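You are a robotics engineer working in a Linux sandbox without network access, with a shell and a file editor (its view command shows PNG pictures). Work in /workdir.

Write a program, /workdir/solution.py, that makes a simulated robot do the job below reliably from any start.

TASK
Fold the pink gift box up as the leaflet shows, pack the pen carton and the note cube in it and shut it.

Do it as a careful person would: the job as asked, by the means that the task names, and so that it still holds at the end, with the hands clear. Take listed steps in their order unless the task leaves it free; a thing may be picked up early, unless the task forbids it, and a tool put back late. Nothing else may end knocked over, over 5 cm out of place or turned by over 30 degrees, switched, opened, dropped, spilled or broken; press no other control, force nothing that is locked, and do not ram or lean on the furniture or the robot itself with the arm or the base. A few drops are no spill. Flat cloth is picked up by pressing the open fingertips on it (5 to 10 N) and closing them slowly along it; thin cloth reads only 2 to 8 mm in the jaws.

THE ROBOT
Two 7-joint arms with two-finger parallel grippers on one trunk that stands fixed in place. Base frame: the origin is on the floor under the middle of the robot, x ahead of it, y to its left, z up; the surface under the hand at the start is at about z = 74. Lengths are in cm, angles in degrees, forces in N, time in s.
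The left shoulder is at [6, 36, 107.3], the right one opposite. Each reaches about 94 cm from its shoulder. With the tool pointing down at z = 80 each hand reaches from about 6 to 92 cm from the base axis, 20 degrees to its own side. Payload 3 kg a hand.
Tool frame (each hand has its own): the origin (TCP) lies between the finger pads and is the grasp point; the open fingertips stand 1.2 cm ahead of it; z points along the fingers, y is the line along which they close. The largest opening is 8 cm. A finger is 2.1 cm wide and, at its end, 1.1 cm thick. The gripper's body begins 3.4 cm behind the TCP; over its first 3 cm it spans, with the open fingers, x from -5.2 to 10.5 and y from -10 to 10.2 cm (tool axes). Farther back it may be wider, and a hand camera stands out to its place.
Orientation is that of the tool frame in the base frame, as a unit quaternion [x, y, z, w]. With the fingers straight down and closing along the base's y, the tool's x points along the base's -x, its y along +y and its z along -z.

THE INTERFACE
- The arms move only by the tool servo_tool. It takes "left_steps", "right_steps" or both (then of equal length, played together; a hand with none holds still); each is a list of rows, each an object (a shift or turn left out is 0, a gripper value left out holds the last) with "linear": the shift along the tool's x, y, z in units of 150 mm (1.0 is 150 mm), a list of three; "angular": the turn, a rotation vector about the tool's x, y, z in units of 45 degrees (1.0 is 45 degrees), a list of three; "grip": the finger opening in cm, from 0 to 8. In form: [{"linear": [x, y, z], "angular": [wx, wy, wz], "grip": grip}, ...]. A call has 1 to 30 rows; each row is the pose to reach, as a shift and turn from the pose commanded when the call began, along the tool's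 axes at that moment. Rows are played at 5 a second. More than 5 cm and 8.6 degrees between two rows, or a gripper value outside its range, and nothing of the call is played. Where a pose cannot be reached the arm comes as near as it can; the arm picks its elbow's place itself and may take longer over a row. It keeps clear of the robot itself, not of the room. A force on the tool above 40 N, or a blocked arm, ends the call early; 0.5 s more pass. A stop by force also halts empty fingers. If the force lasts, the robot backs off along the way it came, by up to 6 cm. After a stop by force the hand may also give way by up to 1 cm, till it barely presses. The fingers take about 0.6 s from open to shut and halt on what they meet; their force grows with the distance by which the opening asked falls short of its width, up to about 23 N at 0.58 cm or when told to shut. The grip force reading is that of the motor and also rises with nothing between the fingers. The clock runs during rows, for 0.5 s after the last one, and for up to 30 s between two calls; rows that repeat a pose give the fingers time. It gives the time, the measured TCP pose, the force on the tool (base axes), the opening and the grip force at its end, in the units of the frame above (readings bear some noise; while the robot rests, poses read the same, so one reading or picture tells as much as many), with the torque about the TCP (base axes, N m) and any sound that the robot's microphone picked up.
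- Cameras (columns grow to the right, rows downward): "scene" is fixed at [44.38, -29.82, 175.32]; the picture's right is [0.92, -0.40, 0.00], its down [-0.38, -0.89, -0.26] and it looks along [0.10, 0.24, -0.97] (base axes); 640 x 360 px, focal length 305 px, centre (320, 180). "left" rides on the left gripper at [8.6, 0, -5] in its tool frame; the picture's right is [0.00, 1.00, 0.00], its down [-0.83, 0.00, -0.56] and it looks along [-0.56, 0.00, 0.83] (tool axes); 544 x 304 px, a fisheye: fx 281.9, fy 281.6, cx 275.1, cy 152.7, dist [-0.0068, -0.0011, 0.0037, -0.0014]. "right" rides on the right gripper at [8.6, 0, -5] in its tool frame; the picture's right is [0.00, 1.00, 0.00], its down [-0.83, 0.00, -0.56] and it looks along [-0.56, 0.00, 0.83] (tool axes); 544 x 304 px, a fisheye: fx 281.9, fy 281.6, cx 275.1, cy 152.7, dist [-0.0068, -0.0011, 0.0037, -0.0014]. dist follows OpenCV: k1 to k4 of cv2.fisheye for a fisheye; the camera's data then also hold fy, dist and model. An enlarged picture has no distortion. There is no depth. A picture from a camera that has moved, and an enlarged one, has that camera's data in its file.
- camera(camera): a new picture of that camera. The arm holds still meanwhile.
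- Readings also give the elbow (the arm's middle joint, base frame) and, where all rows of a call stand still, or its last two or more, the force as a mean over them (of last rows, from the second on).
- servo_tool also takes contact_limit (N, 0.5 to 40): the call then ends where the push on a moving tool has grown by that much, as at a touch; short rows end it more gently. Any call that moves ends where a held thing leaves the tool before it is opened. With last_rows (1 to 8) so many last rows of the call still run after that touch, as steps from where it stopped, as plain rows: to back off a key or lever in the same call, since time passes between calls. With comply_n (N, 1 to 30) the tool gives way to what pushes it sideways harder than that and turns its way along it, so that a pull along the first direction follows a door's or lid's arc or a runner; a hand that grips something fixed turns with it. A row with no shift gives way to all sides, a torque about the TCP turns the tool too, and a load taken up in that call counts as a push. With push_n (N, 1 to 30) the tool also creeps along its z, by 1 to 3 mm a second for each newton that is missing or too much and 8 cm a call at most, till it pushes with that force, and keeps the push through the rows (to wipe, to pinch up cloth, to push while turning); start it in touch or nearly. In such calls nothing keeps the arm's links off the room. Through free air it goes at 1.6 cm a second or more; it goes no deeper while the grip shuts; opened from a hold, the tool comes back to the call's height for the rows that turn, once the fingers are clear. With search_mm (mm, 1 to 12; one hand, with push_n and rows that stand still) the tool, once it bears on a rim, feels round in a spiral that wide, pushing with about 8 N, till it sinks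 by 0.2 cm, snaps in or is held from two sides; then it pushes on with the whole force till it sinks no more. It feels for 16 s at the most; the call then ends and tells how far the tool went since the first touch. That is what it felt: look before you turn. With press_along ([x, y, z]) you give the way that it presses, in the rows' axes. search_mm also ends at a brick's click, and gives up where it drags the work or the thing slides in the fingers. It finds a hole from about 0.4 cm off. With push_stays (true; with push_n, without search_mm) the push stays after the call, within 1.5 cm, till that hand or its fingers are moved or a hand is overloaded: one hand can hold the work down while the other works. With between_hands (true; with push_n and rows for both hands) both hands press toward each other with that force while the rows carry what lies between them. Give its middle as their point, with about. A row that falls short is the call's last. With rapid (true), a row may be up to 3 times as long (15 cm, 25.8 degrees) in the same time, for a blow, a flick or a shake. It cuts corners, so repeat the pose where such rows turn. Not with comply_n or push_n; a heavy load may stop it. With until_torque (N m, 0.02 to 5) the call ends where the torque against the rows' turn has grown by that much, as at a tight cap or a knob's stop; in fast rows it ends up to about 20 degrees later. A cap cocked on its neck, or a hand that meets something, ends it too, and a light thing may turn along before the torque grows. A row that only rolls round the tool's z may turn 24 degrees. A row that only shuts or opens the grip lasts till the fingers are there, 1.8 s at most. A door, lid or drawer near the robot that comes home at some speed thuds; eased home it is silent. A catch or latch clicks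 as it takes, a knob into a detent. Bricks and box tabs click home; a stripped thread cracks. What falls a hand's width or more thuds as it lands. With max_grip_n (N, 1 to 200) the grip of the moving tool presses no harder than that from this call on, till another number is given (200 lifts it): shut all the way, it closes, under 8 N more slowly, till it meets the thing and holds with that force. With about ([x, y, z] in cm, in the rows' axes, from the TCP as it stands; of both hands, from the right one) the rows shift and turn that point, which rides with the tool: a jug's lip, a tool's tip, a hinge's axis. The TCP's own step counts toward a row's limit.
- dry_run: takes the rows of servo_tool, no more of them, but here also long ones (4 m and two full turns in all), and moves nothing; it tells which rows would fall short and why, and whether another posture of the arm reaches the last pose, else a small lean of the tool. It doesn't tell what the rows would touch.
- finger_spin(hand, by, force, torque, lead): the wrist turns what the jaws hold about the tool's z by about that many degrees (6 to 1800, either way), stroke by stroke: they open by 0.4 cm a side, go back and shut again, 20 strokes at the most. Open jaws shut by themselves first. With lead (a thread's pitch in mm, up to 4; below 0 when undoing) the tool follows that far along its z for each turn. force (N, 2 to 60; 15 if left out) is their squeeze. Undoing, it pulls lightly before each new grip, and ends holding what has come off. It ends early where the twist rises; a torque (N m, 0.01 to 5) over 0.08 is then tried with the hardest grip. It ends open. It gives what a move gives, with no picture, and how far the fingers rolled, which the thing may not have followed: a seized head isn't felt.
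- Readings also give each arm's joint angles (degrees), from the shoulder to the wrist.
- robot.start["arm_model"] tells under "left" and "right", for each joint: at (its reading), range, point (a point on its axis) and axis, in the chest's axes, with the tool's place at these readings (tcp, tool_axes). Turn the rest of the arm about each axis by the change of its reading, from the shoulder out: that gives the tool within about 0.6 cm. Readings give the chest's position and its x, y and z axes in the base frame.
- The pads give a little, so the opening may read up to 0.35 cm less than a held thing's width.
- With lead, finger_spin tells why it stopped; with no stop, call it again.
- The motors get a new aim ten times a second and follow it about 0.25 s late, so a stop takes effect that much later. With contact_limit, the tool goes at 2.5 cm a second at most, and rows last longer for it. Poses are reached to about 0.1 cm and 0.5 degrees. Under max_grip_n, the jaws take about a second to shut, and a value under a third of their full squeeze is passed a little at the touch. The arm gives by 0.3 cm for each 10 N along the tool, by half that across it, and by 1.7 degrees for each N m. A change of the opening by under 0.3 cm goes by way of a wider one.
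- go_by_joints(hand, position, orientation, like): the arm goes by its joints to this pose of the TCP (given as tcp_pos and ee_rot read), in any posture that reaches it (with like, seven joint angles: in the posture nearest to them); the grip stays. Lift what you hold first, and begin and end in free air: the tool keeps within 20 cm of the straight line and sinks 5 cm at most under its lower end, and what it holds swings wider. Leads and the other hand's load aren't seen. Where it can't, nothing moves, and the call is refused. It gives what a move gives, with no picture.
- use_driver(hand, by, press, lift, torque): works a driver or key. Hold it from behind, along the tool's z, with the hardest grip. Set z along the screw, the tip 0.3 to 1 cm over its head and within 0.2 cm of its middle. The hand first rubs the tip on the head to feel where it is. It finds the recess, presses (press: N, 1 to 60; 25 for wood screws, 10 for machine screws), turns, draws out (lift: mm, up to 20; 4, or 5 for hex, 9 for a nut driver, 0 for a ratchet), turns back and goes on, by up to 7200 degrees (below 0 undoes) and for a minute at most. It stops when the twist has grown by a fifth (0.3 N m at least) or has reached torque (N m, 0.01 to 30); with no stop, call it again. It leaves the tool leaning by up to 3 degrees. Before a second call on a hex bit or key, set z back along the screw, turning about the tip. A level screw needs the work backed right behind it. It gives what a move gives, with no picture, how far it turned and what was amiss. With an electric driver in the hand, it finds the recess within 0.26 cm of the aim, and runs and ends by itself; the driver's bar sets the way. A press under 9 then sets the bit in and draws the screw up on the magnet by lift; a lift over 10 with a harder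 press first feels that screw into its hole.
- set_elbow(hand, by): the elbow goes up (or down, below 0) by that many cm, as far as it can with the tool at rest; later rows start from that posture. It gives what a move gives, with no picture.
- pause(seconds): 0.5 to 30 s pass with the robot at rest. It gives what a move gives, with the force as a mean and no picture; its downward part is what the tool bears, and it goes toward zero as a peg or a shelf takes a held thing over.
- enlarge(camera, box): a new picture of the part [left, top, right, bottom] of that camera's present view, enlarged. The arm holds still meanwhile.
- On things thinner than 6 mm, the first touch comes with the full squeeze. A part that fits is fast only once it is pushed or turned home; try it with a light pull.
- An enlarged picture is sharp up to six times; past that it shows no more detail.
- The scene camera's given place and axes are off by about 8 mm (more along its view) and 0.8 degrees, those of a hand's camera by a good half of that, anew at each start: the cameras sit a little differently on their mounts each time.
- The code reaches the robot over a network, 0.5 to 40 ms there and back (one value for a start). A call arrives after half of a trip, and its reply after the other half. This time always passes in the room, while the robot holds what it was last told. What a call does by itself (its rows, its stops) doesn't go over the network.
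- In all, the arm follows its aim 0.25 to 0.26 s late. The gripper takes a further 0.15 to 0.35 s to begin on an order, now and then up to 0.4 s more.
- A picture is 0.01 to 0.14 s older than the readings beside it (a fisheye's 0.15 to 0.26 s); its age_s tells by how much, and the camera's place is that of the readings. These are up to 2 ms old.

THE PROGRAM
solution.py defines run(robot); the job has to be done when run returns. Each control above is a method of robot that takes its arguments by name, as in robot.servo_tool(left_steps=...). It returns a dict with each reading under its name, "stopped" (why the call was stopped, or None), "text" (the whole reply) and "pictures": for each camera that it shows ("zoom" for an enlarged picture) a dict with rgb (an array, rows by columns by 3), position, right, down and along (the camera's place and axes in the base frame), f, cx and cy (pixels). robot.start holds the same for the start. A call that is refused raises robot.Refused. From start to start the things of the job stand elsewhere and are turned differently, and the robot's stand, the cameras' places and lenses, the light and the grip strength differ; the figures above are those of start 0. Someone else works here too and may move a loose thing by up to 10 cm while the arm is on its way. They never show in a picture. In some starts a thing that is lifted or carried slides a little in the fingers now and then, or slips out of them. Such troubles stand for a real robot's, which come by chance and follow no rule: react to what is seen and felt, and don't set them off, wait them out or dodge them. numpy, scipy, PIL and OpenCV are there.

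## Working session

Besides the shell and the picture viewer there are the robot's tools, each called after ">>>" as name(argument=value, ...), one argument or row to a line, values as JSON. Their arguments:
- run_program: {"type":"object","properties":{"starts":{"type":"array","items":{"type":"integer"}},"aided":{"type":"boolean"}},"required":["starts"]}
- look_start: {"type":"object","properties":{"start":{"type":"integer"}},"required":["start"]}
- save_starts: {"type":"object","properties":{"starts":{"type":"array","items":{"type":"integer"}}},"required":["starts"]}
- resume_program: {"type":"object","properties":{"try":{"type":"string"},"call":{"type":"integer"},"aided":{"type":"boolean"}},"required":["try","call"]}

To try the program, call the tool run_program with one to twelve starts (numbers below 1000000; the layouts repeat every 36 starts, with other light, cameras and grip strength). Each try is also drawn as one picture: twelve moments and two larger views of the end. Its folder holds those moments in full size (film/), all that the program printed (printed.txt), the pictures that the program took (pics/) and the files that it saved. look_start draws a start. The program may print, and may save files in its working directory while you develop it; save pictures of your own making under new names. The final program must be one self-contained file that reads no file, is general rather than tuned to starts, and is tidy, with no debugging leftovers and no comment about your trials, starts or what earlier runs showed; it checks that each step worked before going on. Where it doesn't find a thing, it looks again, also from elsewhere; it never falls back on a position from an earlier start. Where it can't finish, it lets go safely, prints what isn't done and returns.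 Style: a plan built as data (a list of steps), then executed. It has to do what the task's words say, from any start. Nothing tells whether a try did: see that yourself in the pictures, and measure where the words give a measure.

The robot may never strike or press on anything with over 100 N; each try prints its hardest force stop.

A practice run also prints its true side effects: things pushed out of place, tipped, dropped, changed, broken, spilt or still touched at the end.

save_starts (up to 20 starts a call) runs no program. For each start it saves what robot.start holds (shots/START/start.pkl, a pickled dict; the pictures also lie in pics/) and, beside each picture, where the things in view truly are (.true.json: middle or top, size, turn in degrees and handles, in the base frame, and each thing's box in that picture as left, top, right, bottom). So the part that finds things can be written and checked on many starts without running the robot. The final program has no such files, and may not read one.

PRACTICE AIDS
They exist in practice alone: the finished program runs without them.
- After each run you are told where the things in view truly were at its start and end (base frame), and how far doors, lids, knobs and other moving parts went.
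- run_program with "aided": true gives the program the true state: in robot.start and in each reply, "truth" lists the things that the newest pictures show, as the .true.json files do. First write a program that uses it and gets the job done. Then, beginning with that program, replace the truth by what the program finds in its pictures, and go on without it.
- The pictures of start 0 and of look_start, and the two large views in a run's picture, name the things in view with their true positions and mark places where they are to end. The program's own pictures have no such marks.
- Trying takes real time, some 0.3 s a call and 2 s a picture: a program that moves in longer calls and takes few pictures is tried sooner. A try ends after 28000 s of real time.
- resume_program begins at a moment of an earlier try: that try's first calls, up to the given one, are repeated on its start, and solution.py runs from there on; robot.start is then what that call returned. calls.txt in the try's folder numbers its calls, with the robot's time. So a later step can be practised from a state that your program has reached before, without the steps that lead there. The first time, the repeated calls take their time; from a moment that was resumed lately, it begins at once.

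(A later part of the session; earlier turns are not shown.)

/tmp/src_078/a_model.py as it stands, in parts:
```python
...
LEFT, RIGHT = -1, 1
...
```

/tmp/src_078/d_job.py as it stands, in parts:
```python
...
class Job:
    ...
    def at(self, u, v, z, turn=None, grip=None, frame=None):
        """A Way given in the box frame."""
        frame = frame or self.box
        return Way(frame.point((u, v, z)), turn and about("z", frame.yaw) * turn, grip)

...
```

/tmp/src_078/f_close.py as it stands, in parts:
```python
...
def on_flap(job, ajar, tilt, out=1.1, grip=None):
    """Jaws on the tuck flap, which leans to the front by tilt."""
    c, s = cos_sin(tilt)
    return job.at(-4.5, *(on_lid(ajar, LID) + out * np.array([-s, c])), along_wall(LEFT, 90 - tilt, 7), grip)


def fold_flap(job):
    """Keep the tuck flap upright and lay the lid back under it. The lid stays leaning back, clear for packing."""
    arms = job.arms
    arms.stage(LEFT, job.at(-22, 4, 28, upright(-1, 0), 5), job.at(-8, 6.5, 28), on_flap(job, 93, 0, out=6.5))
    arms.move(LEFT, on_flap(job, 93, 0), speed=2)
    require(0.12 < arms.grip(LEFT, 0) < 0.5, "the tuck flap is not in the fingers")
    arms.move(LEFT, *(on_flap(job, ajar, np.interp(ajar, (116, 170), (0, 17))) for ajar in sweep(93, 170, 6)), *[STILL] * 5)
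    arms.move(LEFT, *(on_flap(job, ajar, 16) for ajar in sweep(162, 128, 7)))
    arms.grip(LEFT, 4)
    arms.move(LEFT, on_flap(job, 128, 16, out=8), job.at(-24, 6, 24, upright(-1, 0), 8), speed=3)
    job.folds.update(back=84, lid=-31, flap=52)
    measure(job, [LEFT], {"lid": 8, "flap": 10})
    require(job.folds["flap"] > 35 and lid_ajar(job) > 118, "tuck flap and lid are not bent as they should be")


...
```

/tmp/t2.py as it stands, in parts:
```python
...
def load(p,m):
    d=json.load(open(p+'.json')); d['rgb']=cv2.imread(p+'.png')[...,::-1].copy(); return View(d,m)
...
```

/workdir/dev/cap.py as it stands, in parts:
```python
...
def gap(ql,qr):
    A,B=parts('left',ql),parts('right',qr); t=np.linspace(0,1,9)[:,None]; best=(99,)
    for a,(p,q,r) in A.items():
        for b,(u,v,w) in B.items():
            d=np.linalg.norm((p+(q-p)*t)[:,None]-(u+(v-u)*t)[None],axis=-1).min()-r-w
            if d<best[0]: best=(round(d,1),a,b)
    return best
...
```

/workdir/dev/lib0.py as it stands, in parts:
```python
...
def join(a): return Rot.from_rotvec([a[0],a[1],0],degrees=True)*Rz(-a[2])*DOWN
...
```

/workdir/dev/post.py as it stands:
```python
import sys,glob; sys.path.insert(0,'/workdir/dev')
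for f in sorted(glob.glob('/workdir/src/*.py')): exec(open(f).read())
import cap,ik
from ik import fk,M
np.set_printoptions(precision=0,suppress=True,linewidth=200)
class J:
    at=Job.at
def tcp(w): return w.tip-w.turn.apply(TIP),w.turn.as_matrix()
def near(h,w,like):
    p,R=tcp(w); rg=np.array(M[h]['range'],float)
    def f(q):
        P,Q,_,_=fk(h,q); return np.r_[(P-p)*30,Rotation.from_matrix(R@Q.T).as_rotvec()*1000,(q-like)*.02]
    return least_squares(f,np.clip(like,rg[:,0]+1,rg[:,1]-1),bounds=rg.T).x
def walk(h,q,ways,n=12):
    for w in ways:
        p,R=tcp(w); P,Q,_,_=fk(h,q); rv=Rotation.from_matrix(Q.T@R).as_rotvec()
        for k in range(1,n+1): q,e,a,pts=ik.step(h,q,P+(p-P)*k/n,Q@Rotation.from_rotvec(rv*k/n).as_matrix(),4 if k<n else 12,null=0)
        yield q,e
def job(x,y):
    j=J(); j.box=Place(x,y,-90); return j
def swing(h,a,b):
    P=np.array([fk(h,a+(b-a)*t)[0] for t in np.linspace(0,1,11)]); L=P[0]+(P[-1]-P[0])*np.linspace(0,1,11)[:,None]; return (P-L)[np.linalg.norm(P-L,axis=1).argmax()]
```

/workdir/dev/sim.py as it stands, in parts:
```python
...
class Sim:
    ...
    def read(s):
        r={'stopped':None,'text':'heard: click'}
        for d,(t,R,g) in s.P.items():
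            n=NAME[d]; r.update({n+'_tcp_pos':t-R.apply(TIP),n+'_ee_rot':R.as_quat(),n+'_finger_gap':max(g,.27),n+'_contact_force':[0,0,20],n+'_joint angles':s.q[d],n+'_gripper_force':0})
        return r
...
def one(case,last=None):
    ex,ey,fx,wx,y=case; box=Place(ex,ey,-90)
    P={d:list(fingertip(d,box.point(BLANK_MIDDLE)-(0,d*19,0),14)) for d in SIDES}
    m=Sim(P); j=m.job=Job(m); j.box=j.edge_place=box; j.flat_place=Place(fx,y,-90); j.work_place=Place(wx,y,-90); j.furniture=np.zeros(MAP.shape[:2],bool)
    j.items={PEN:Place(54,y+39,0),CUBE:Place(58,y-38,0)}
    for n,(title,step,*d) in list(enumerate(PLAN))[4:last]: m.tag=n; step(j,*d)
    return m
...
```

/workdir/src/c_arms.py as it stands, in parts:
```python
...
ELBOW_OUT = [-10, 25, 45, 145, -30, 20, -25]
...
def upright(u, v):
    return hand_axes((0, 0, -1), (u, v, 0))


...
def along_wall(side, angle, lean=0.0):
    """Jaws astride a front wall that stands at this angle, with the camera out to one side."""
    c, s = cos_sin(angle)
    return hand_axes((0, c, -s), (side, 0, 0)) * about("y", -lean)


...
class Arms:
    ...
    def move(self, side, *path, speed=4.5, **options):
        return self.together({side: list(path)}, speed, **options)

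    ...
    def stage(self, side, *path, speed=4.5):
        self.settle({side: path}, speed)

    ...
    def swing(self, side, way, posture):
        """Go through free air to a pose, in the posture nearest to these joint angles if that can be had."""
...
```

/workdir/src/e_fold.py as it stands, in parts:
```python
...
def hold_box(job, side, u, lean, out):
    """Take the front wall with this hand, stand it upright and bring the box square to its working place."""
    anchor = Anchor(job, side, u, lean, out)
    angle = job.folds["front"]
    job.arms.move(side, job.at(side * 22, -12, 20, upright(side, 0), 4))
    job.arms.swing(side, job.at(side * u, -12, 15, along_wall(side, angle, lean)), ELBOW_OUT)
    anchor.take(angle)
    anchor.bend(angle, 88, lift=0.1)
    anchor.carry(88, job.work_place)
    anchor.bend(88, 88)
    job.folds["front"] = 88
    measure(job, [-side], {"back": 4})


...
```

```bash
cd /workdir; python3 dev/cap.py runs/078_start30 runs/078_start4 runs/078_start2; cat > /tmp/t.py <<'P'
__name__='x'
exec(open('/workdir/dev/sim.py').read())
def show(case,steps):
    m=one(case,max(steps)+1); print(case)
    for t in m.trace:
        if t[0] in steps: print(*t,cap.gap(t[-2],t[-1]))
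if __name__=='x':
    show((48.2,22,47,55,10.5),(17,19,21,22,25,27)); show((38.5,-2,42,49,0),(9,12))
P
time python3 /tmp/t.py | awk '!s[$1 $(NF-2)]++' | cut -c1-170
```

```text
runs/078_start30 gaps 19:3.5(hand/hand#187) 22:3.3(hand/hand#203) 27:2.4(bulge/l7#250) 31:2.7(black/cam#314)
   limits 8l:J4=7#105 24l:J4=5#223
runs/078_start4 gaps 19:2.3(hand/hand#211) 22:2.7(hand/hand#228) 27:2.8(bulge/l7#272) 31:3.1(black/cam#375)
   limits 
runs/078_start2 gaps 
   limits 
(48.2, 22, 47, 55, 10.5)
17 89 [-22. -12.  20.] [ 29. -21. -26. 159. -14.  41. -74.] [ 16.  -5.   7. 137.   1.  48.  23.] (np.float64(31.3), 'bulge', 'bulge')
17 90 joints [  1.  -7.  26. 157.  32.  24. -91.] [ 16.  -5.   7. 137.   1.  48.  23.] (np.float64(19.0), 'bulge', 'bulge')
17 91 [-7. -6.  8.] [  0.  14.  23. 148.  22.  13. -89.] [ 16.  -5.   7. 137.   1.  48.  23.] (np.float64(19.2), 'bulge', 'hand')
17 92 [-7. -6.  3.] [  1.  24.  21. 145.  20.   5. -90.] [ 16.  -5.   7. 137.   1.  48.  23.] (np.float64(19.6), 'bulge', 'hand')
17 94 [-7. -6.  3.] [  2.  24.  21. 145.  20.   7. -90.] [ 16.  -5.   7. 137.   1.  48.  23.] (np.float64(19.3), 'bulge', 'hand')
17 97 [-7. -6.  2.] [  2.  25.  20. 145.  20.   7. -90.] [ 16.  -5.   7. 137.   1.  48.  23.] (np.float64(19.9), 'bulge', 'hand')
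19 106 [26. -2. 12.] [  2.  25.  20. 145.  20.   7. -90.] [ 40.  12. -17. 144. -14.  11.  38.] (np.float64(18.5), 'bulge', 'hand')
19 107 [15. -3.  2.] [  2.  25.  20. 145.  20.   7. -90.] [ 50.  32. -15. 131. -12.   6.  50.] (np.float64(8.5), 'black', 'hand')
19 108 [11. -3.  2.] [  2.  25.  20. 145.  20.   7. -90.] [ 53.  34. -14. 126. -11.   9.  52.] (np.float64(3.9), 'black', 'hand')
19 109 [10. -3.  2.] [  2.  25.  20. 145.  20.   7. -90.] [ 53.  35. -14. 124. -11.  11.  53.] (np.float64(3.6), 'black', 'hand')
19 111 [15.  2.  3.] [  2.  25.  20. 145.  20.   7. -90.] [ 44.  34. -12. 124. -11.  10.  46.] (np.float64(10.1), 'bulge', 'bulge')
19 112 [11.  2.  3.] [  2.  25.  20. 145.  20.   7. -90.] [ 47.  37. -11. 119. -10.  13.  48.] (np.float64(5.8), 'black', 'hand')
19 113 [7. 2. 3.] [  2.  25.  20. 145.  20.   7. -90.] [ 49.  39. -11. 113. -10.  17.  51.] (np.float64(2.4), 'hand', 'hand')
19 114 [7. 2. 7.] [  2.  25.  20. 145.  20.   7. -90.] [ 49.  34. -11. 115. -10.  20.  50.] (np.float64(2.9), 'bulge', 'bulge')
19 115 [25. -4.  4.] [  2.  25.  20. 145.  20.   7. -90.] [ 13.  26.   2. 133.  83.  42.  30.] (np.float64(25.5), 'bulge', 'cam')
21 122 [28. -2. 12.] [  1.  25.  22. 146.  21.   2. -91.] [ 27.  12.  -7. 138.  34.  29.  81.] (np.float64(21.3), 'bulge', 'bulge')
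21 123 [27. -1. 11.] [  1.  25.  22. 146.  21.   2. -91.] [ 26.  15.  -4. 134.   2.  31.  21.] (np.float64(18.0), 'bulge', 'bulge')
21 124 [14. -1. 10.] [  1.  25.  22. 146.  21.   2. -91.] [ 35.  24.  -1. 121.   1.  35.  33.] (np.float64(7.9), 'bulge', 'bulge')
21 125 [-7. -6.  2.] [  2.  25.  20. 144.  21.   7. -90.] [ 35.  24.  -1. 121.   1.  35.  33.] (np.float64(7.7), 'bulge', 'bulge')
21 126 [ 9. -1.  7.] [  2.  25.  20. 144.  21.   7. -90.] [ 39.  32.  -1. 114.   1.  34.  38.] (np.float64(2.5), 'bulge', 'bulge')
22 127 [ 9. -1.  3.] [  2.  25.  20. 144.  21.   7. -90.] [ 39.  37.  -1. 112.   1.  30.  38.] (np.float64(1.8), 'bulge', 'bulge')
22 128 [ 9. -1.  3.] [  2.  25.  20. 144.  21.   7. -90.] [ 39.  37.  -1. 113.   1.  30.  38.] (np.float64(2.0), 'bulge', 'bulge')
22 129 [ 9. -1.  2.] [  2.  25.  20. 144.  21.   7. -90.] [ 39.  39.  -1. 112.   1.  29.  38.] (np.float64(2.1), 'bulge', 'bulge')
22 130 [ 9. -1.  2.] [  2.  25.  20. 144.  21.   7. -90.] [ 38.  38.  -1. 113.   1.  29.  37.] (np.float64(2.9), 'bulge', 'bulge')
22 133 [24. -5. 14.] [  2.  25.  20. 144.  21.   7. -90.] [ 31.   8.  -4. 139.   1.  33.  26.] (np.float64(15.3), 'bulge', 'hand')
22 134 [27. -5. 24.] [  2.  25.  20. 144.  21.   7. -90.] [ 29.  -5.  -5. 137.  -1.  48.  24.] (np.float64(18.6), 'bulge', 'hand')
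25 147 [ 22. -12.  20.] [-15. -12.  14. 145.   4.  47.  -5.] [ 35.  -7.  -1. 146.  -0.  41. -56.] (np.float64(29.4), 'bulge', 'bulge')
25 148 joints [-15. -12.  14. 145.   4.  47.  -5.] [  2.  25.  48. 125. -29.  34. -21.] (np.float64(13.4), 'bulge', 'l7')
25 149 [ 2. -6.  8.] [-15. -12.  14. 145.   4.  47.  -5.] [  8.  38.  38. 115. -38.  31. -20.] (np.float64(15.8), 'hand', 'l6')
25 150 [ 2. -6.  3.] [-15. -12.  14. 145.   4.  47.  -5.] [ 11.  43.  33. 113. -42.  28. -18.] (np.float64(17.0), 'hand', 'l7')
25 152 [ 2. -6.  3.] [-15. -12.  14. 145.   4.  47.  -5.] [ 10.  44.  34. 113. -41.  29. -19.] (np.float64(17.2), 'hand', 'l7')
25 155 [ 2. -6.  3.] [-15. -12.  14. 145.   4.  47.  -5.] [ 11.  44.  34. 112. -41.  29. -19.] (np.float64(16.3), 'hand', 'l7')
27 163 [-4.  7. 24.] [ -8.  13.  29. 117.   0.  49. -71.] [ 11.  44.  34. 112. -41.  29. -19.] (np.float64(3.7), 'hand', 'l7')
27 165 [-4.  7. 18.] [ -7.  19.  28. 119.  -3.  42. -69.] [ 11.  44.  34. 112. -41.  29. -19.] (np.float64(2.8), 'hand', 'l6')
27 167 [-4. 17.  9.] [  2.  39.  15. 107. -19.  18. -61.] [ 11.  44.  34. 112. -41.  29. -19.] (np.float64(1.3), 'bulge', 'l6')
27 168 [-4. 13. 16.] [ -2.  25.  20. 117. -15.  22. -62.] [ 11.  44.  34. 112. -41.  29. -19.] (np.float64(1.0), 'bulge', 'l7')
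27 170 [-24.   6.  24.] [-19.   6.  20. 124.  -3.  51. -86.] [ 11.  44.  34. 112. -41.  29. -19.] (np.float64(17.9), 'bulge', 'l7')
(38.5, -2, 42, 49, 0)
9 43 [ 22. -12.  20.] [ 22. -35.  -7. 164.  -5.  51.  20.] [ 48. -43. -22. 174. -20.  48. -45.] (np.float64(34.4), 'hand', 'black')
9 44 joints [ 22. -35.  -7. 164.  -5.  51.  20.] [ 38. -13.  18. 169.  24.  11. -59.] (np.float64(23.7), 'hand', 'hand')
9 45 [ 7. -7.  8.] [ 22. -35.  -7. 164.  -5.  51.  20.] [ 33.   9.  20. 159.  43.  -3. -82.] (np.float64(21.5), 'hand', 'bulge')
9 46 [ 7. -6.  3.] [ 22. -35.  -7. 164.  -5.  51.  20.] [ 20.  24.  31. 155.  44. -14. -88.] (np.float64(21.2), 'hand', 'bulge')
9 48 [ 7. -6.  3.] [ 22. -35.  -7. 164.  -5.  51.  20.] [ 23.  21.  26. 153.  45.  -3. -89.] (np.float64(19.5), 'hand', 'bulge')
9 50 [ 7. -6.  3.] [ 22. -35.  -7. 164.  -5.  51.  20.] [ 28.  23.  13. 144.  37.   5. -88.] (np.float64(17.4), 'hand', 'bulge')
9 51 [ 7. -6.  2.] [ 22. -35.  -7. 164.  -5.  51.  20.] [ 27.  24.  13. 144.  37.   4. -88.] (np.float64(18.0), 'hand', 'bulge')
12 66 [-28.  -2.  12.] [ 38.   1. -28. 153.  34.  28.  69.] [ 21.  30.  26. 149.  41. -22. -92.] (np.float64(23.6), 'bulge', 'bulge')
12 67 [-27.  -1.  11.] [ 39.   5. -26. 151.   5.  25.   9.] [ 21.  30.  26. 149.  41. -22. -92.] (np.float64(18.6), 'bulge', 'bulge')
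12 68 [-14.  -1.  10.] [ 49.  11. -21. 143.   9.  27.  21.] [ 21.  30.  26. 149.  41. -22. -92.] (np.float64(10.1), 'bulge', 'strut')
12 69 [ 7. -6.  2.] [ 49.  11. -21. 143.   9.  27.  21.] [ 31.  24.  11. 143.  42.   5. -92.] (np.float64(5.8), 'bulge', 'bulge')
12 70 [-9. -1.  7.] [ 51.  20. -17. 137.  13.  25.  23.] [ 31.  24.  11. 143.  42.   5. -92.] (np.float64(-0.1), 'bulge', 'bulge')
real	0m8.175s
user	0m7.288s
sys	0m0.245s
```

```bash
cd /workdir; for d in 075_start17 076_start17 077_start18; do echo $d; tail -n 8 runs/$d/log.txt | cut -c1-260; tail -n 8 runs/$d/printed.txt | cut -c1-260; done; grep -n elbow runs/07[5-7]*/calls.txt | head
```

```text
075_start17
(0, 0, 4) every row is in reach
(0, 0, -4) every row is in reach
rot (12, 0, 0) every row is in reach
rot (-12, 0, 0) right hand would fall short: row 7, 8 (row 7: the arm would meet the other arm; short by 0.1 cm and 4.0 degrees; another posture of the arm reaches the last pose)
rot (0, 12, 0) every row is in reach
rot (0, -12, 0) every row is in reach
rot (0, 0, 24) right hand would fall short: row 6, 7, 8 (row 6: the arm would meet the other arm; short by 0.0 cm and 6.0 degrees; another posture of the arm reaches the last pose)
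rot (0, 0, -24) every row is in reach
076_start17
   right [-134.1, -33.2, 162.9, 121.1, 40.9, 56.9, -89.6] [45.57, -7.78, 77.34] [24.3, -20.67, 129.53] 0.25 [-0.5, -0.3, 0.7]
   215.0 None ['right hand out of reach, approached as far as the arm can: row 1']
left hand would fall short: row 5, 6, 7, 8, 9, 10, 11, 12, 13, 14, 15, 16 (row 5: the arm would meet the other arm; short by 0.8 cm and 0.0 degrees; no clear posture reaches the last pose from here)
set_elbow left 20
   left [9.7, 7.2, 20.4, 140.6, -4.5, 32.6, -56.6] [47.67, 11.42, 89.13] [16.97, 30.95, 137.63] 0.0 [-0.4, -0.1, -0.5]
   right [-134.1, -33.2, 162.9, 121.1, 40.9, 56.9, -89.6] [45.57, -7.78, 77.34] [24.3, -20.67, 129.53] 0.25 [-0.7, -1.0, 1.4]
   215.9 None ['left hand out of reach, approached as far as the arm can: row 1']
left hand would fall short: row 5, 6, 7, 8, 9, 10, 11, 12, 13, 14, 15, 16 (row 5: the arm would meet the other arm; short by 0.8 cm and 0.0 degrees; no clear posture reaches the last pose from here)
077_start18
   right [59.6, 30.8, -18.3, 134.4, -11.9, 5.6, 56.6] [47.13, -1.38, 77.55] [19.72, -17.56, 130.31] 0.02 [-0.5, -0.7, 0.2]
   414.8 None ['left hand out of reach, approached as far as the arm can: row 1']
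right hand would fall short: row 1, 2, 3, 4, 5, 6, 7, 8, 9, 10, 11, 12, 13, 14, 15, 16 (row 1: the arm would meet the other arm; short by 0.5 cm and 0.0 degrees; no clear posture reaches the last pose from here; it does with the tool turned by [29.0, 0.0, 8.0]
set_elbow right 20
   left [34.1, 19.8, -2.3, 147.3, 64.8, 10.8, -122.0] [44.14, 17.77, 77.76] [21.47, 25.92, 134.09] 0.26 [-0.3, -0.1, 9.3]
   right [59.6, 30.8, -18.3, 134.4, -11.9, 5.6, 56.6] [47.13, -1.38, 77.55] [19.72, -17.56, 130.31] 0.02 [-0.3, -1.2, 0.4]
   415.6 None ['right hand out of reach, approached as far as the arm can: row 1']
right hand would fall short: row 1, 2, 3, 4, 5, 6, 7, 8, 9, 10, 11, 12, 13, 14, 15, 16 (row 1: the arm would meet the other arm; short by 0.5 cm and 0.0 degrees; no clear posture reaches the last pose from here; it does with the tool turned by [29.0, 0.0, 8.0]
runs/076_start17/calls.txt:129:129 214.0 s set_elbow
runs/076_start17/calls.txt:131:131 215.0 s set_elbow
runs/076_start17/calls.txt:133:133 215.9 s set_elbow
runs/077_start18/calls.txt:206:206 414.8 s set_elbow
runs/077_start18/calls.txt:208:208 415.6 s set_elbow
```

```bash
cd /workdir; for d in 076_start17 077_start18; do echo $d; grep -v 'would fall' runs/$d/log.txt | cut -c1-200; done
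```

```text
076_start17
   left [9.7, 7.2, 20.4, 140.6, -4.5, 32.6, -56.6] [47.68, 11.39, 89.12] [16.97, 30.95, 137.63] 0.0 [0.3, 0.6, 0.0]
   right [-103.5, -47.1, 130.0, 118.8, 62.4, 73.5, -101.4] [45.57, -7.83, 77.35] [18.41, -11.79, 124.99] 0.25 [-0.2, 1.2, 0.5]
   212.6 None ['left hand out of reach, approached as far as the arm can: row 3 (row 3: the arm would meet the other arm; short by 2.0 cm and 0.0 degrees)', "left joints allow a turn about the tool's 
set_elbow right 20
   left [9.7, 7.2, 20.4, 140.6, -4.5, 32.6, -56.6] [47.68, 11.4, 89.13] [16.97, 30.95, 137.63] 0.0 [0.0, -0.2, 0.1]
   right [-125.2, -35.2, 153.7, 120.5, 46.4, 60.2, -92.9] [45.56, -7.8, 77.35] [22.6, -17.98, 128.89] 0.25 [-0.2, -0.5, 1.3]
   214.0 None ['right hand out of reach, approached as far as the arm can: row 1']
set_elbow right 20
   left [9.7, 7.2, 20.4, 140.6, -4.5, 32.6, -56.6] [47.67, 11.42, 89.13] [16.97, 30.95, 137.63] 0.0 [-0.3, 0.4, -0.3]
   right [-134.1, -33.2, 162.9, 121.1, 40.9, 56.9, -89.6] [45.57, -7.78, 77.34] [24.3, -20.67, 129.53] 0.25 [-0.5, -0.3, 0.7]
   215.0 None ['right hand out of reach, approached as far as the arm can: row 1']
set_elbow left 20
   left [9.7, 7.2, 20.4, 140.6, -4.5, 32.6, -56.6] [47.67, 11.42, 89.13] [16.97, 30.95, 137.63] 0.0 [-0.4, -0.1, -0.5]
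   right [-134.1, -33.2, 162.9, 121.1, 40.9, 56.9, -89.6] [45.57, -7.78, 77.34] [24.3, -20.67, 129.53] 0.25 [-0.7, -1.0, 1.4]
   215.9 None ['left hand out of reach, approached as far as the arm can: row 1']
077_start18
   left [34.1, 19.8, -2.3, 147.3, 64.8, 10.8, -122.1] [44.13, 17.77, 77.76] [21.47, 25.92, 134.09] 0.26 [-0.1, 0.5, 7.4]
   right [59.6, 30.8, -18.3, 134.3, -11.8, 5.6, 56.6] [47.11, -1.37, 77.53] [19.72, -17.56, 130.31] 0.02 [-0.5, -0.9, 0.1]
   414.0 None ['right hand out of reach, approached as far as the arm can: row 3 (row 3: the arm would meet the other arm; short by 1.0 cm and 0.0 degrees)', "right joints allow a turn about the tool'
set_elbow left 20
   left [34.1, 19.8, -2.3, 147.3, 64.8, 10.8, -122.0] [44.14, 17.77, 77.76] [21.47, 25.92, 134.09] 0.26 [-0.4, 0.1, 7.9]
   right [59.6, 30.8, -18.3, 134.4, -11.9, 5.6, 56.6] [47.13, -1.38, 77.55] [19.72, -17.56, 130.31] 0.02 [-0.5, -0.7, 0.2]
   414.8 None ['left hand out of reach, approached as far as the arm can: row 1']
set_elbow right 20
   left [34.1, 19.8, -2.3, 147.3, 64.8, 10.8, -122.0] [44.14, 17.77, 77.76] [21.47, 25.92, 134.09] 0.26 [-0.3, -0.1, 9.3]
   right [59.6, 30.8, -18.3, 134.4, -11.9, 5.6, 56.6] [47.13, -1.38, 77.55] [19.72, -17.56, 130.31] 0.02 [-0.3, -1.2, 0.4]
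   415.6 None ['right hand out of reach, approached as far as the arm can: row 1']
```

```bash
cd /workdir; sed -i 's/^ELBOW_OUT = .*/ELBOW_OUT = [-45, 35, 75, 148, -50, 35, -25]/' src/c_arms.py; python3 - <<'P'
def sub(f,a,b):
    s=open(f).read(); assert s.count(a)==1,(f,a,s.count(a)); open(f,'w').write(s.replace(a,b))
sub('src/e_fold.py','''    job.arms.move(side, job.at(side * 22, -12, 20, upright(side, 0), 4))
    job.arms.swing(side, job.at(side * u, -12, 15, along_wall(side, angle, lean)), ELBOW_OUT)
''','''    job.arms.move(side, job.at(side * 22, -8, 20, upright(side, 0), 4))
    job.arms.swing(side, job.at(side * u, -9, 13, along_wall(side, angle, lean)), ELBOW_OUT)
''')
P
time python3 dev/sim.py 55 | sed -E 's/ (4|5|8|16|24|31):[^ ]*dev\[[^]]*\]//g'
```

```text
(38.5, 6, 41, 48, 6) 4:bulge/cam=4.0#7    9:rdev[ 3. -5. -5.]   17:ldev[ -2.   9. -11.]   25:rdev[ 0. -4. -7.]  27:bulge/l7=0.5#168  28:rdev[ -6.  -3. -14.]  29:lJ7:0#178  31:bulge/cam=3.6#214
(38.5, -2, 42, 49, 0) 4:bulge/cam=3.8#7    9:rdev[ 1. -8. -9.]   17:ldev[-1.  6. -9.]   25:rdev[ 0. -5. -7.]  27:bulge/l7=1.8#169  28:rdev[ -7.  -2. -15.]  31:bulge/cam=3.3#215
(42.8, 8, 46.4, 53.4, 0) 4:bulge/cam=4.0#7    9:rdev[ 1. -6. -7.]   17:ldev[-2.  4. -9.]   25:rdev[-1. -4. -8.]  27:bulge/l7=1.7#169  28:rdev[ -4.  -1. -12.]  31:bulge/cam=3.2#215
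(48.2, 0, 47, 55.0, 0) 4:bulge/cam=3.8#7    9:rdev[ 1. -6. -7.]   17:ldev[-2.  4. -8.]   25:rdev[-1. -4. -8.]  27:bulge/l7=1.7#169  28:rdev[ -3.  -1. -11.]  31:bulge/cam=3.1#215
(48.2, 22, 47, 55.0, 5.5) 4:ljump52#1  4:cam/bulge=3.9#7    9:rdev[ 1. -4. -6.]   17:ldev[ -3.   5. -10.]   25:rdev[-1. -3. -7.]  27:bulge/l7=0.6#169  28:rdev[-3. -1. -9.]  31:bulge/cam=3.4#215
(48.2, 22, 47, 55.0, 10.5) 4:ljump52#1  4:cam/bulge=3.9#7    9:rdev[ 1. -4. -6.]   17:ldev[ -4.   5. -11.]   25:rdev[-1. -2. -7.]  27:bulge/l7=-0.0#169  28:rdev[-2. -1. -7.]  29:lJ7:0#180  31:bulge/cam=3.6#214
(48.2, -8, 47, 55.0, 0) 4:bulge/cam=3.7#7   5:rJ4:2#10   9:rdev[ 1. -6. -7.]   17:ldev[-2.  4. -8.]   25:rdev[-1. -4. -8.]  27:bulge/l7=1.7#169  28:rdev[ -3.  -1. -11.]  31:bulge/cam=3.1#215
(53.2, 0, 50.8, 55.0, 0) 4:bulge/cam=3.8#7    9:rdev[ 0. -5. -7.]   17:ldev[-2.  4. -8.]   25:rdev[-1. -4. -8.]  27:bulge/l7=1.7#169  28:rdev[ -3.  -1. -11.]  31:bulge/cam=3.1#215
(57.4, 5, 55, 56.5, 1) 4:bulge/cam=3.9#7    9:rdev[-0. -4. -7.]   17:ldev[-2.  3. -8.]   25:rdev[-1. -3. -8.]  27:bulge/l7=1.5#169  28:rdev[-3. -1. -9.]  31:bulge/cam=3.2#215
(57.4, 20, 55, 56.5, 9) 4:ljump54#1  4:rSHORT9.0#8  4:cam/bulge=3.5#7  4:rJ4:0#8   5:rJ4:0#10   9:rdev[-0. -3. -6.]   17:ldev[ -4.   4. -11.]   25:rdev[-2. -2. -7.]  27:bulge/l7=0.2#169  28:rdev[-2. -1. -6.]  29:lJ7:2#180  31:bulge/cam=3.5#214
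real	0m39.367s
user	1m2.710s
sys	0m0.701s
```

```bash
cd /workdir; python3 - <<'P'
def sub(f,a,b):
    s=open(f).read(); assert s.count(a)==1,(f,a,s.count(a)); open(f,'w').write(s.replace(a,b))
sub('src/f_close.py','''    arms.stage(LEFT, job.at(-22, 4, 28, upright(-1, 0), 5), job.at(-8, 6.5, 28), on_flap(job, 93, 0, out=6.5))
''','''    arms.move(LEFT, job.at(-25, 2, 28, upright(-1, 0), 5))
    arms.swing(LEFT, job.at(-22, 5, 28, upright(-1, 0)), ELBOW_OUT)
    arms.stage(LEFT, job.at(-8, 6.5, 28), on_flap(job, 93, 0, out=6.5))
''')
P
cat > /tmp/t.py <<'P'
__name__='x'
exec(open('/workdir/dev/sim.py').read())
def show(case,steps):
    m=one(case,max(steps)+1); print(case,'  '.join(f'{k[0]}:{v[1]}' for k,v in m.rep.items() if k[0] in steps))
    for t in m.trace:
        if t[0] in steps: print(*t,cap.gap(t[-2],t[-1]))
show((48.2,22,47,55,10.5),(27,29)); show((38.5,6,41,48,6),(27,));show((57.4,20,55,56.5,9),(4,))
P
time python3 /tmp/t.py | awk '!s[$1 $(NF-2)]++' | cut -c1-170
```

```text
(48.2, 22, 47, 55, 10.5) 27:ldev[ -3.  -2. -12.]  27:hand/l6=3.9#167  29:lJ7:0#181
27 164 [-25.   2.  28.] [  4.  -4.  -4. 129.  -0.  55. -89.] [ -4.  55.  50. 110. -62.  39.  -8.] (np.float64(21.8), 'bulge', 'l7')
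27 165 joints [-79.  38.  93. 120. -42.  68. -57.] [ -4.  55.  50. 110. -62.  39.  -8.] (np.float64(20.6), 'hand', 'l7')
27 166 [-4.  7. 24.] [-50.  42.  79. 114. -41.  60. -44.] [ -4.  55.  50. 110. -62.  39.  -8.] (np.float64(4.7), 'hand', 'l7')
27 169 [-4. 17.  9.] [-30.  55.  52. 102. -68.  36. -34.] [ -4.  55.  50. 110. -62.  39.  -8.] (np.float64(5.3), 'hand', 'hand')
27 170 [-5. 13. 16.] [-39.  45.  61. 113. -61.  38. -35.] [ -4.  55.  50. 110. -62.  39.  -8.] (np.float64(6.6), 'bulge', 'l7')
27 172 [-24.   6.  24.] [-76.  36.  84. 121. -41.  62. -60.] [ -4.  55.  50. 110. -62.  39.  -8.] (np.float64(22.5), 'hand', 'l7')
29 180 [-39.  -1.  13.] [  11.   11.  -26.  138.    9.   33. -202.] [ 16.  -5.   7. 137.   1.  48.  23.] (np.float64(39.6), 'elbow', 'bulge')
29 181 [-39.   0.   4.] [   5.   25.  -18.  134.   19.   23. -209.] [ 16.  -5.   7. 137.   1.  48.  23.] (np.float64(36.0), 'elbow', 'bulge')
29 182 [-39.   0.   1.] [  -1.   30.  -12.  133.   19.   19. -209.] [ 16.  -5.   7. 137.   1.  48.  23.] (np.float64(36.4), 'elbow', 'bulge')
29 184 [-39.   0.   4.] [   2.   24.  -15.  134.   16.   23. -207.] [ 16.  -5.   7. 137.   1.  48.  23.] (np.float64(36.8), 'elbow', 'bulge')
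29 185 [-21.  -8.   8.] [ 50.  10. -40. 153.  19.  20. -98.] [ 16.  -5.   7. 137.   1.  48.  23.] (np.float64(26.3), 'bulge', 'hand')
29 186 [-1. -2.  8.] [ 60.  24. -30. 131.  24.  30. -79.] [ 16.  -5.   7. 137.   1.  48.  23.] (np.float64(9.4), 'bulge', 'hand')
29 189 [-1. -2.  4.] [ 56.  30. -25. 129.  29.  26. -83.] [ 16.  -5.   7. 137.   1.  48.  23.] (np.float64(9.5), 'bulge', 'hand')
29 192 [-1. -2.  9.] [ 60.  23. -31. 131.  23.  31. -78.] [ 16.  -5.   7. 137.   1.  48.  23.] (np.float64(9.6), 'bulge', 'hand')
29 193 [-0. -2. 14.] [ 65.  16. -36. 131.  16.  37. -72.] [ 16.  -5.   7. 137.   1.  48.  23.] (np.float64(10.4), 'bulge', 'hand')
29 194 [-27.  -9.  22.] [ 48. -26. -51. 152. -27.  48. -72.] [ 16.  -5.   7. 137.   1.  48.  23.] (np.float64(35.6), 'bulge', 'bulge')
29 195 [-27.  -5.  24.] [27. -5. 24.] [ 37. -15. -39. 145. -13.  48.   8.] [ 16.  -5.   7. 137.   1.  48.  23.] (np.float64(33.8), 'bulge', 'bulge')
29 196 joints [  5. -12.  -7. 145.  -2.  47.  -1.] [ 16.  -5.   7. 137.   1.  48.  23.] (np.float64(32.6), 'bulge', 'bulge')
(38.5, 6, 41, 48, 6) 27:ldev[ -6.  -1. -16.]  27:hand/l6=3.9#166
27 163 [-25.   2.  28.] [ 15. -15.  -8. 141.  -3.  54. -81.] [ -8.  46.  50. 126. -66.  31.   0.] (np.float64(21.6), 'bulge', 'l7')
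27 164 joints [-87.  45. 106. 132. -46.  71. -46.] [ -8.  46.  50. 126. -66.  31.   0.] (np.float64(20.1), 'hand', 'l7')
27 165 [-4.  7. 24.] [-54.  41.  87. 124. -43.  57. -34.] [ -8.  46.  50. 126. -66.  31.   0.] (np.float64(4.5), 'hand', 'l7')
27 166 [-4.  7. 18.] [-49.  42.  79. 126. -47.  51. -32.] [ -8.  46.  50. 126. -66.  31.   0.] (np.float64(3.4), 'hand', 'l6')
27 168 [-4. 17.  9.] [-29.  50.  53. 113. -74.  34. -21.] [ -8.  46.  50. 126. -66.  31.   0.] (np.float64(4.3), 'hand', 'hand')
27 169 [-5. 13. 16.] [-39.  40.  65. 123. -65.  36. -24.] [ -8.  46.  50. 126. -66.  31.   0.] (np.float64(5.7), 'hand', 'l7')
(57.4, 20, 55, 56.5, 9) 4:ljump54#1  4:rSHORT9.0#8  4:cam/bulge=3.5#7  4:rJ4:0#8
4 1 [ -0. -14.   4.] [26. 10. 14.] [  33.   15.   -5.  154. -146.   35.   -7.] [ 25.  35.   1.  95.  -1.  50. -64.] (np.float64(25.0), 'l6', 'bulge')
4 2 [0. 2. 6.] [  33.   15.   -5.  154. -146.   35.   -7.] [  38.   79.   15.   29.   -2.   86. -136.] (np.float64(10.0), 'cam', 'black')
4 3 [0. 0. 2.] [  33.   15.   -5.  154. -146.   35.   -7.] [  39.   82.   14.   29.   -0.   83. -137.] (np.float64(7.2), 'cam', 'bulge')
4 4 [ 0.  0. -0.] [  33.   15.   -5.  154. -146.   35.   -7.] [  39.   83.   14.   29.   -0.   82. -137.] (np.float64(6.2), 'cam', 'bulge')
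4 5 [ -0. -11.  -3.] [  31.   30.   -4.  145. -151.   39.   -1.] [  39.   83.   14.   29.   -0.   82. -137.] (np.float64(5.8), 'cam', 'black')
4 7 [ -0. -13.   4.] [  32.   16.   -6.  151. -146.   29.   -9.] [  39.   83.   14.   29.   -0.   82. -137.] (np.float64(5.6), 'cam', 'bulge')
4 8 [25.  6. 18.] [  32.   16.   -6.  151. -146.   29.   -9.] [ 25.  83.  91.   6. -89. 110. -59.] (np.float64(24.8), 'fore', 'strut')
4 9 [-20.   4.  18.] [25.  6. 18.] [ 16.  13. -20. 125.   6.  43. -99.] [ 25.  83.  91.   6. -89. 110. -59.] (np.float64(18.2), 'bulge', 'bulge')
real	0m14.900s
user	0m13.054s
sys	0m0.292s
```

```bash
cd /workdir; python3 - <<'P'
import pickle
L=pickle.load(open('dev/layouts.pkl','rb')); print(type(L)); 
for k,v in (L.items() if isinstance(L,dict) else enumerate(L)): print(k,v)
P
grep -h -E 'places|^== 4 ' runs/073_start20/log.txt | cut -c1-100; python3 dev/cap.py runs/074_start20 2>&1 | tail -2
```

```text
<class 'dict'>
0 {'box': (61.7, -3.5, -118.0), 'front': np.float64(46.0), 'items': {'pen carton': (63.6, 27.4, -48.0), 'note cube': (65.5, -44.6, 3.0)}}
1 {'box': (61.4, 15.4, -133.0), 'front': np.float64(43.85), 'items': {'pen carton': (57.4, 44.2, -43.0), 'note cube': (56.7, -11.3, 112.0)}}
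2 {'box': (60.8, -9.7, -23.0), 'front': np.float64(40.0), 'items': {'pen carton': (59.5, 21.8, 34.0), 'note cube': (47.5, -47.9, 109.0)}}
3 {'box': (65.2, 25.0, 176.0), 'front': np.float64(42.35), 'items': {'pen carton': (59.5, 45.7, -177.0), 'note cube': (51.1, -14.9, 163.0)}}
4 {'box': (67.8, 17.1, 177.0), 'front': np.float64(44.5), 'items': {'pen carton': (55.9, 41.4, 96.0), 'note cube': (50.7, -26.1, -34.0)}}
5 {'box': (56.3, 9.7, -176.0), 'front': np.float64(33.85), 'items': {'pen carton': (65.9, 33.7, 30.0), 'note cube': (45.6, -22.1, -42.0)}}
6 {'box': (59.6, 8.4, -146.0), 'front': np.float64(36.5), 'items': {'pen carton': (57.2, 38.4, -153.0), 'note cube': (48.2, -17.0, -139.0)}}
7 {'box': (54.7, 10.8, -103.0), 'front': np.float64(39.5), 'items': {'pen carton': (62.6, 46.2, -105.0), 'note cube': (47.0, -18.4, 5.0)}}
8 {'box': (44.5, 6.1, -93.0), 'front': np.float64(31.0), 'items': {'pen carton': (66.5, 27.7, -132.0), 'note cube': (40.2, -30.6, 105.0)}}
9 {'box': (49.8, 5.7, -97.0), 'front': np.float64(34.0), 'items': {'pen carton': (47.7, 36.8, 135.0), 'note cube': (42.0, -29.1, 71.0)}}
10 {'box': (51.7, 0.5, -125.0), 'front': np.float64(34.5), 'items': {'pen carton': (61.9, 36.9, 61.0), 'note cube': (46.0, -26.1, -48.0)}}
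11 {'box': (55.0, -5.7, -97.0), 'front': np.float64(39.0), 'items': {'pen carton': (57.6, 25.2, 177.0), 'note cube': (66.1, -30.0, 160.0)}}
12 {'box': (58.7, 15.3, -85.0), 'front': np.float64(43.5), 'items': {'pen carton': (61.6, 46.7, -111.0), 'note cube': (74.3, -12.8, 143.0)}}
13 {'box': (56.1, 6.7, -79.0), 'front': np.float64(39.0), 'items': {'pen carton': (70.1, 36.7, 115.0), 'note cube': (57.2, -26.5, -35.0)}}
14 {'box': (47.5, 0.1, -84.0), 'front': np.float64(34.0), 'items': {'pen carton': (59.0, 25.3, 1.0), 'note cube': (49.9, -31.0, 36.0)}}
15 {'box': (54.7, 2.2, -70.0), 'front': np.float64(40.5), 'items': {'pen carton': (52.6, 32.2, 158.0), 'note cube': (43.8, -20.5, 89.0)}}
16 {'box': (42.7, 9.3, -73.0), 'front': np.float64(28.5), 'items': {'pen carton': (42.4, 43.0, -42.0), 'note cube': (43.3, -17.3, 49.0)}}
17 {'box': (62.7, -2.8, 164.0), 'front': np.float64(41.5), 'items': {'pen carton': (55.7, 24.0, 29.0), 'note cube': (62.8, -35.4, -176.0)}}
18 {'box': (57.4, 25.2, -55.0), 'front': np.float64(38.0), 'items': {'pen carton': (60.7, 53.0, -96.0), 'note cube': (49.6, -3.5, -78.0)}}
19 {'box': (53.7, -4.8, -109.0), 'front': np.float64(39.5), 'items': {'pen carton': (49.2, 26.0, 59.0), 'note cube': (58.3, -35.9, -77.0)}}
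20 {'box': (61.5, 7.6, -70.0), 'front': np.float64(47.0), 'items': {'pen carton': (76.9, 33.0, 163.0), 'note cube': (57.3, -21.7, -116.0)}}
21 {'box': (50.6, 3.6, -69.0), 'front': np.float64(36.0), 'items': {'pen carton': (63.2, 35.2, 165.0), 'note cube': (47.2, -28.3, 113.0)}}
22 {'box': (59.1, -1.4, -154.0), 'front': np.float64(36.0), 'items': {'pen carton': (45.5, 24.5, 151.0), 'note cube': (41.2, -33.6, -138.0)}}
23 {'box': (50.6, -5.6, -134.0), 'front': np.float64(33.0), 'items': {'pen carton': (64.1, 22.5, -65.0), 'note cube': (48.8, -41.4, -161.0)}}
24 {'box': (52.9, 0.0, -99.0), 'front': np.float64(38.0), 'items': {'pen carton': (50.4, 31.3, -60.0), 'note cube': (62.5, -31.4, 45.0)}}
25 {'box': (46.1, 1.3, -88.0), 'front': np.float64(32.85), 'items': {'pen carton': (50.9, 35.6, -154.0), 'note cube': (54.8, -27.7, -168.0)}}
26 {'box': (59.4, 6.9, 140.0), 'front': np.float64(36.0), 'items': {'pen carton': (58.6, 30.9, -163.0), 'note cube': (59.0, -22.6, 39.0)}}
27 {'box': (48.8, -2.8, -85.0), 'front': np.float64(35.0), 'items': {'pen carton': (70.8, 22.3, 55.0), 'note cube': (56.4, -29.0, 87.0)}}
28 {'box': (57.4, 11.3, -177.0), 'front': np.float64(34.5), 'items': {'pen carton': (52.8, 36.2, 166.0), 'note cube': (52.8, -39.0, 169.0)}}
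29 {'box': (53.3, 4.2, -72.0), 'front': np.float64(39.0), 'items': {'pen carton': (72.6, 31.4, 121.0), 'note cube': (73.0, -12.4, -31.0)}}
30 {'box': (39.9, 9.7, -99.0), 'front': np.float64(26.0), 'items': {'pen carton': (51.0, 39.9, 87.0), 'note cube': (50.2, -28.3, -79.0)}}
31 {'box': (60.9, -3.5, -81.0), 'front': np.float64(47.2), 'items': {'pen carton': (75.2, 21.3, -19.0), 'note cube': (85.9, -19.0, 11.0)}}
32 {'box': (55.4, -10.8, -87.0), 'front': np.float64(38.5), 'items': {'pen carton': (51.4, 26.5, -127.0), 'note cube': (45.5, -38.2, 71.0)}}
33 {'box': (62.8, 4.7, -134.0), 'front': np.float64(43.0), 'items': {'pen carton': (73.8, 40.9, -73.0), 'note cube': (63.9, -26.3, -30.0)}}
34 {'box': (54.3, 9.5, -85.0), 'front': np.float64(39.0), 'items': {'pen carton': (60.4, 41.7, -156.0), 'note cube': (70.4, -8.2, -147.0)}}
35 {'box': (46.3, 7.2, -55.0), 'front': np.float64(28.5), 'items': {'pen carton': (44.6, 39.0, -176.0), 'note cube': (42.3, -15.6, -54.0)}}
   places [[57.4, 1.0], [55.0, 1.0], [56.5, 1.0]]
== 4 lift the front wall after call 48 t=70.7 box(57.4, 4.1, -90.0, 0) 
             ~~~~^^^^^^^^^^^^^^^
FileNotFoundError: [Errno 2] No such file or directory: 'runs/074_start20/jlog.txt'
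```

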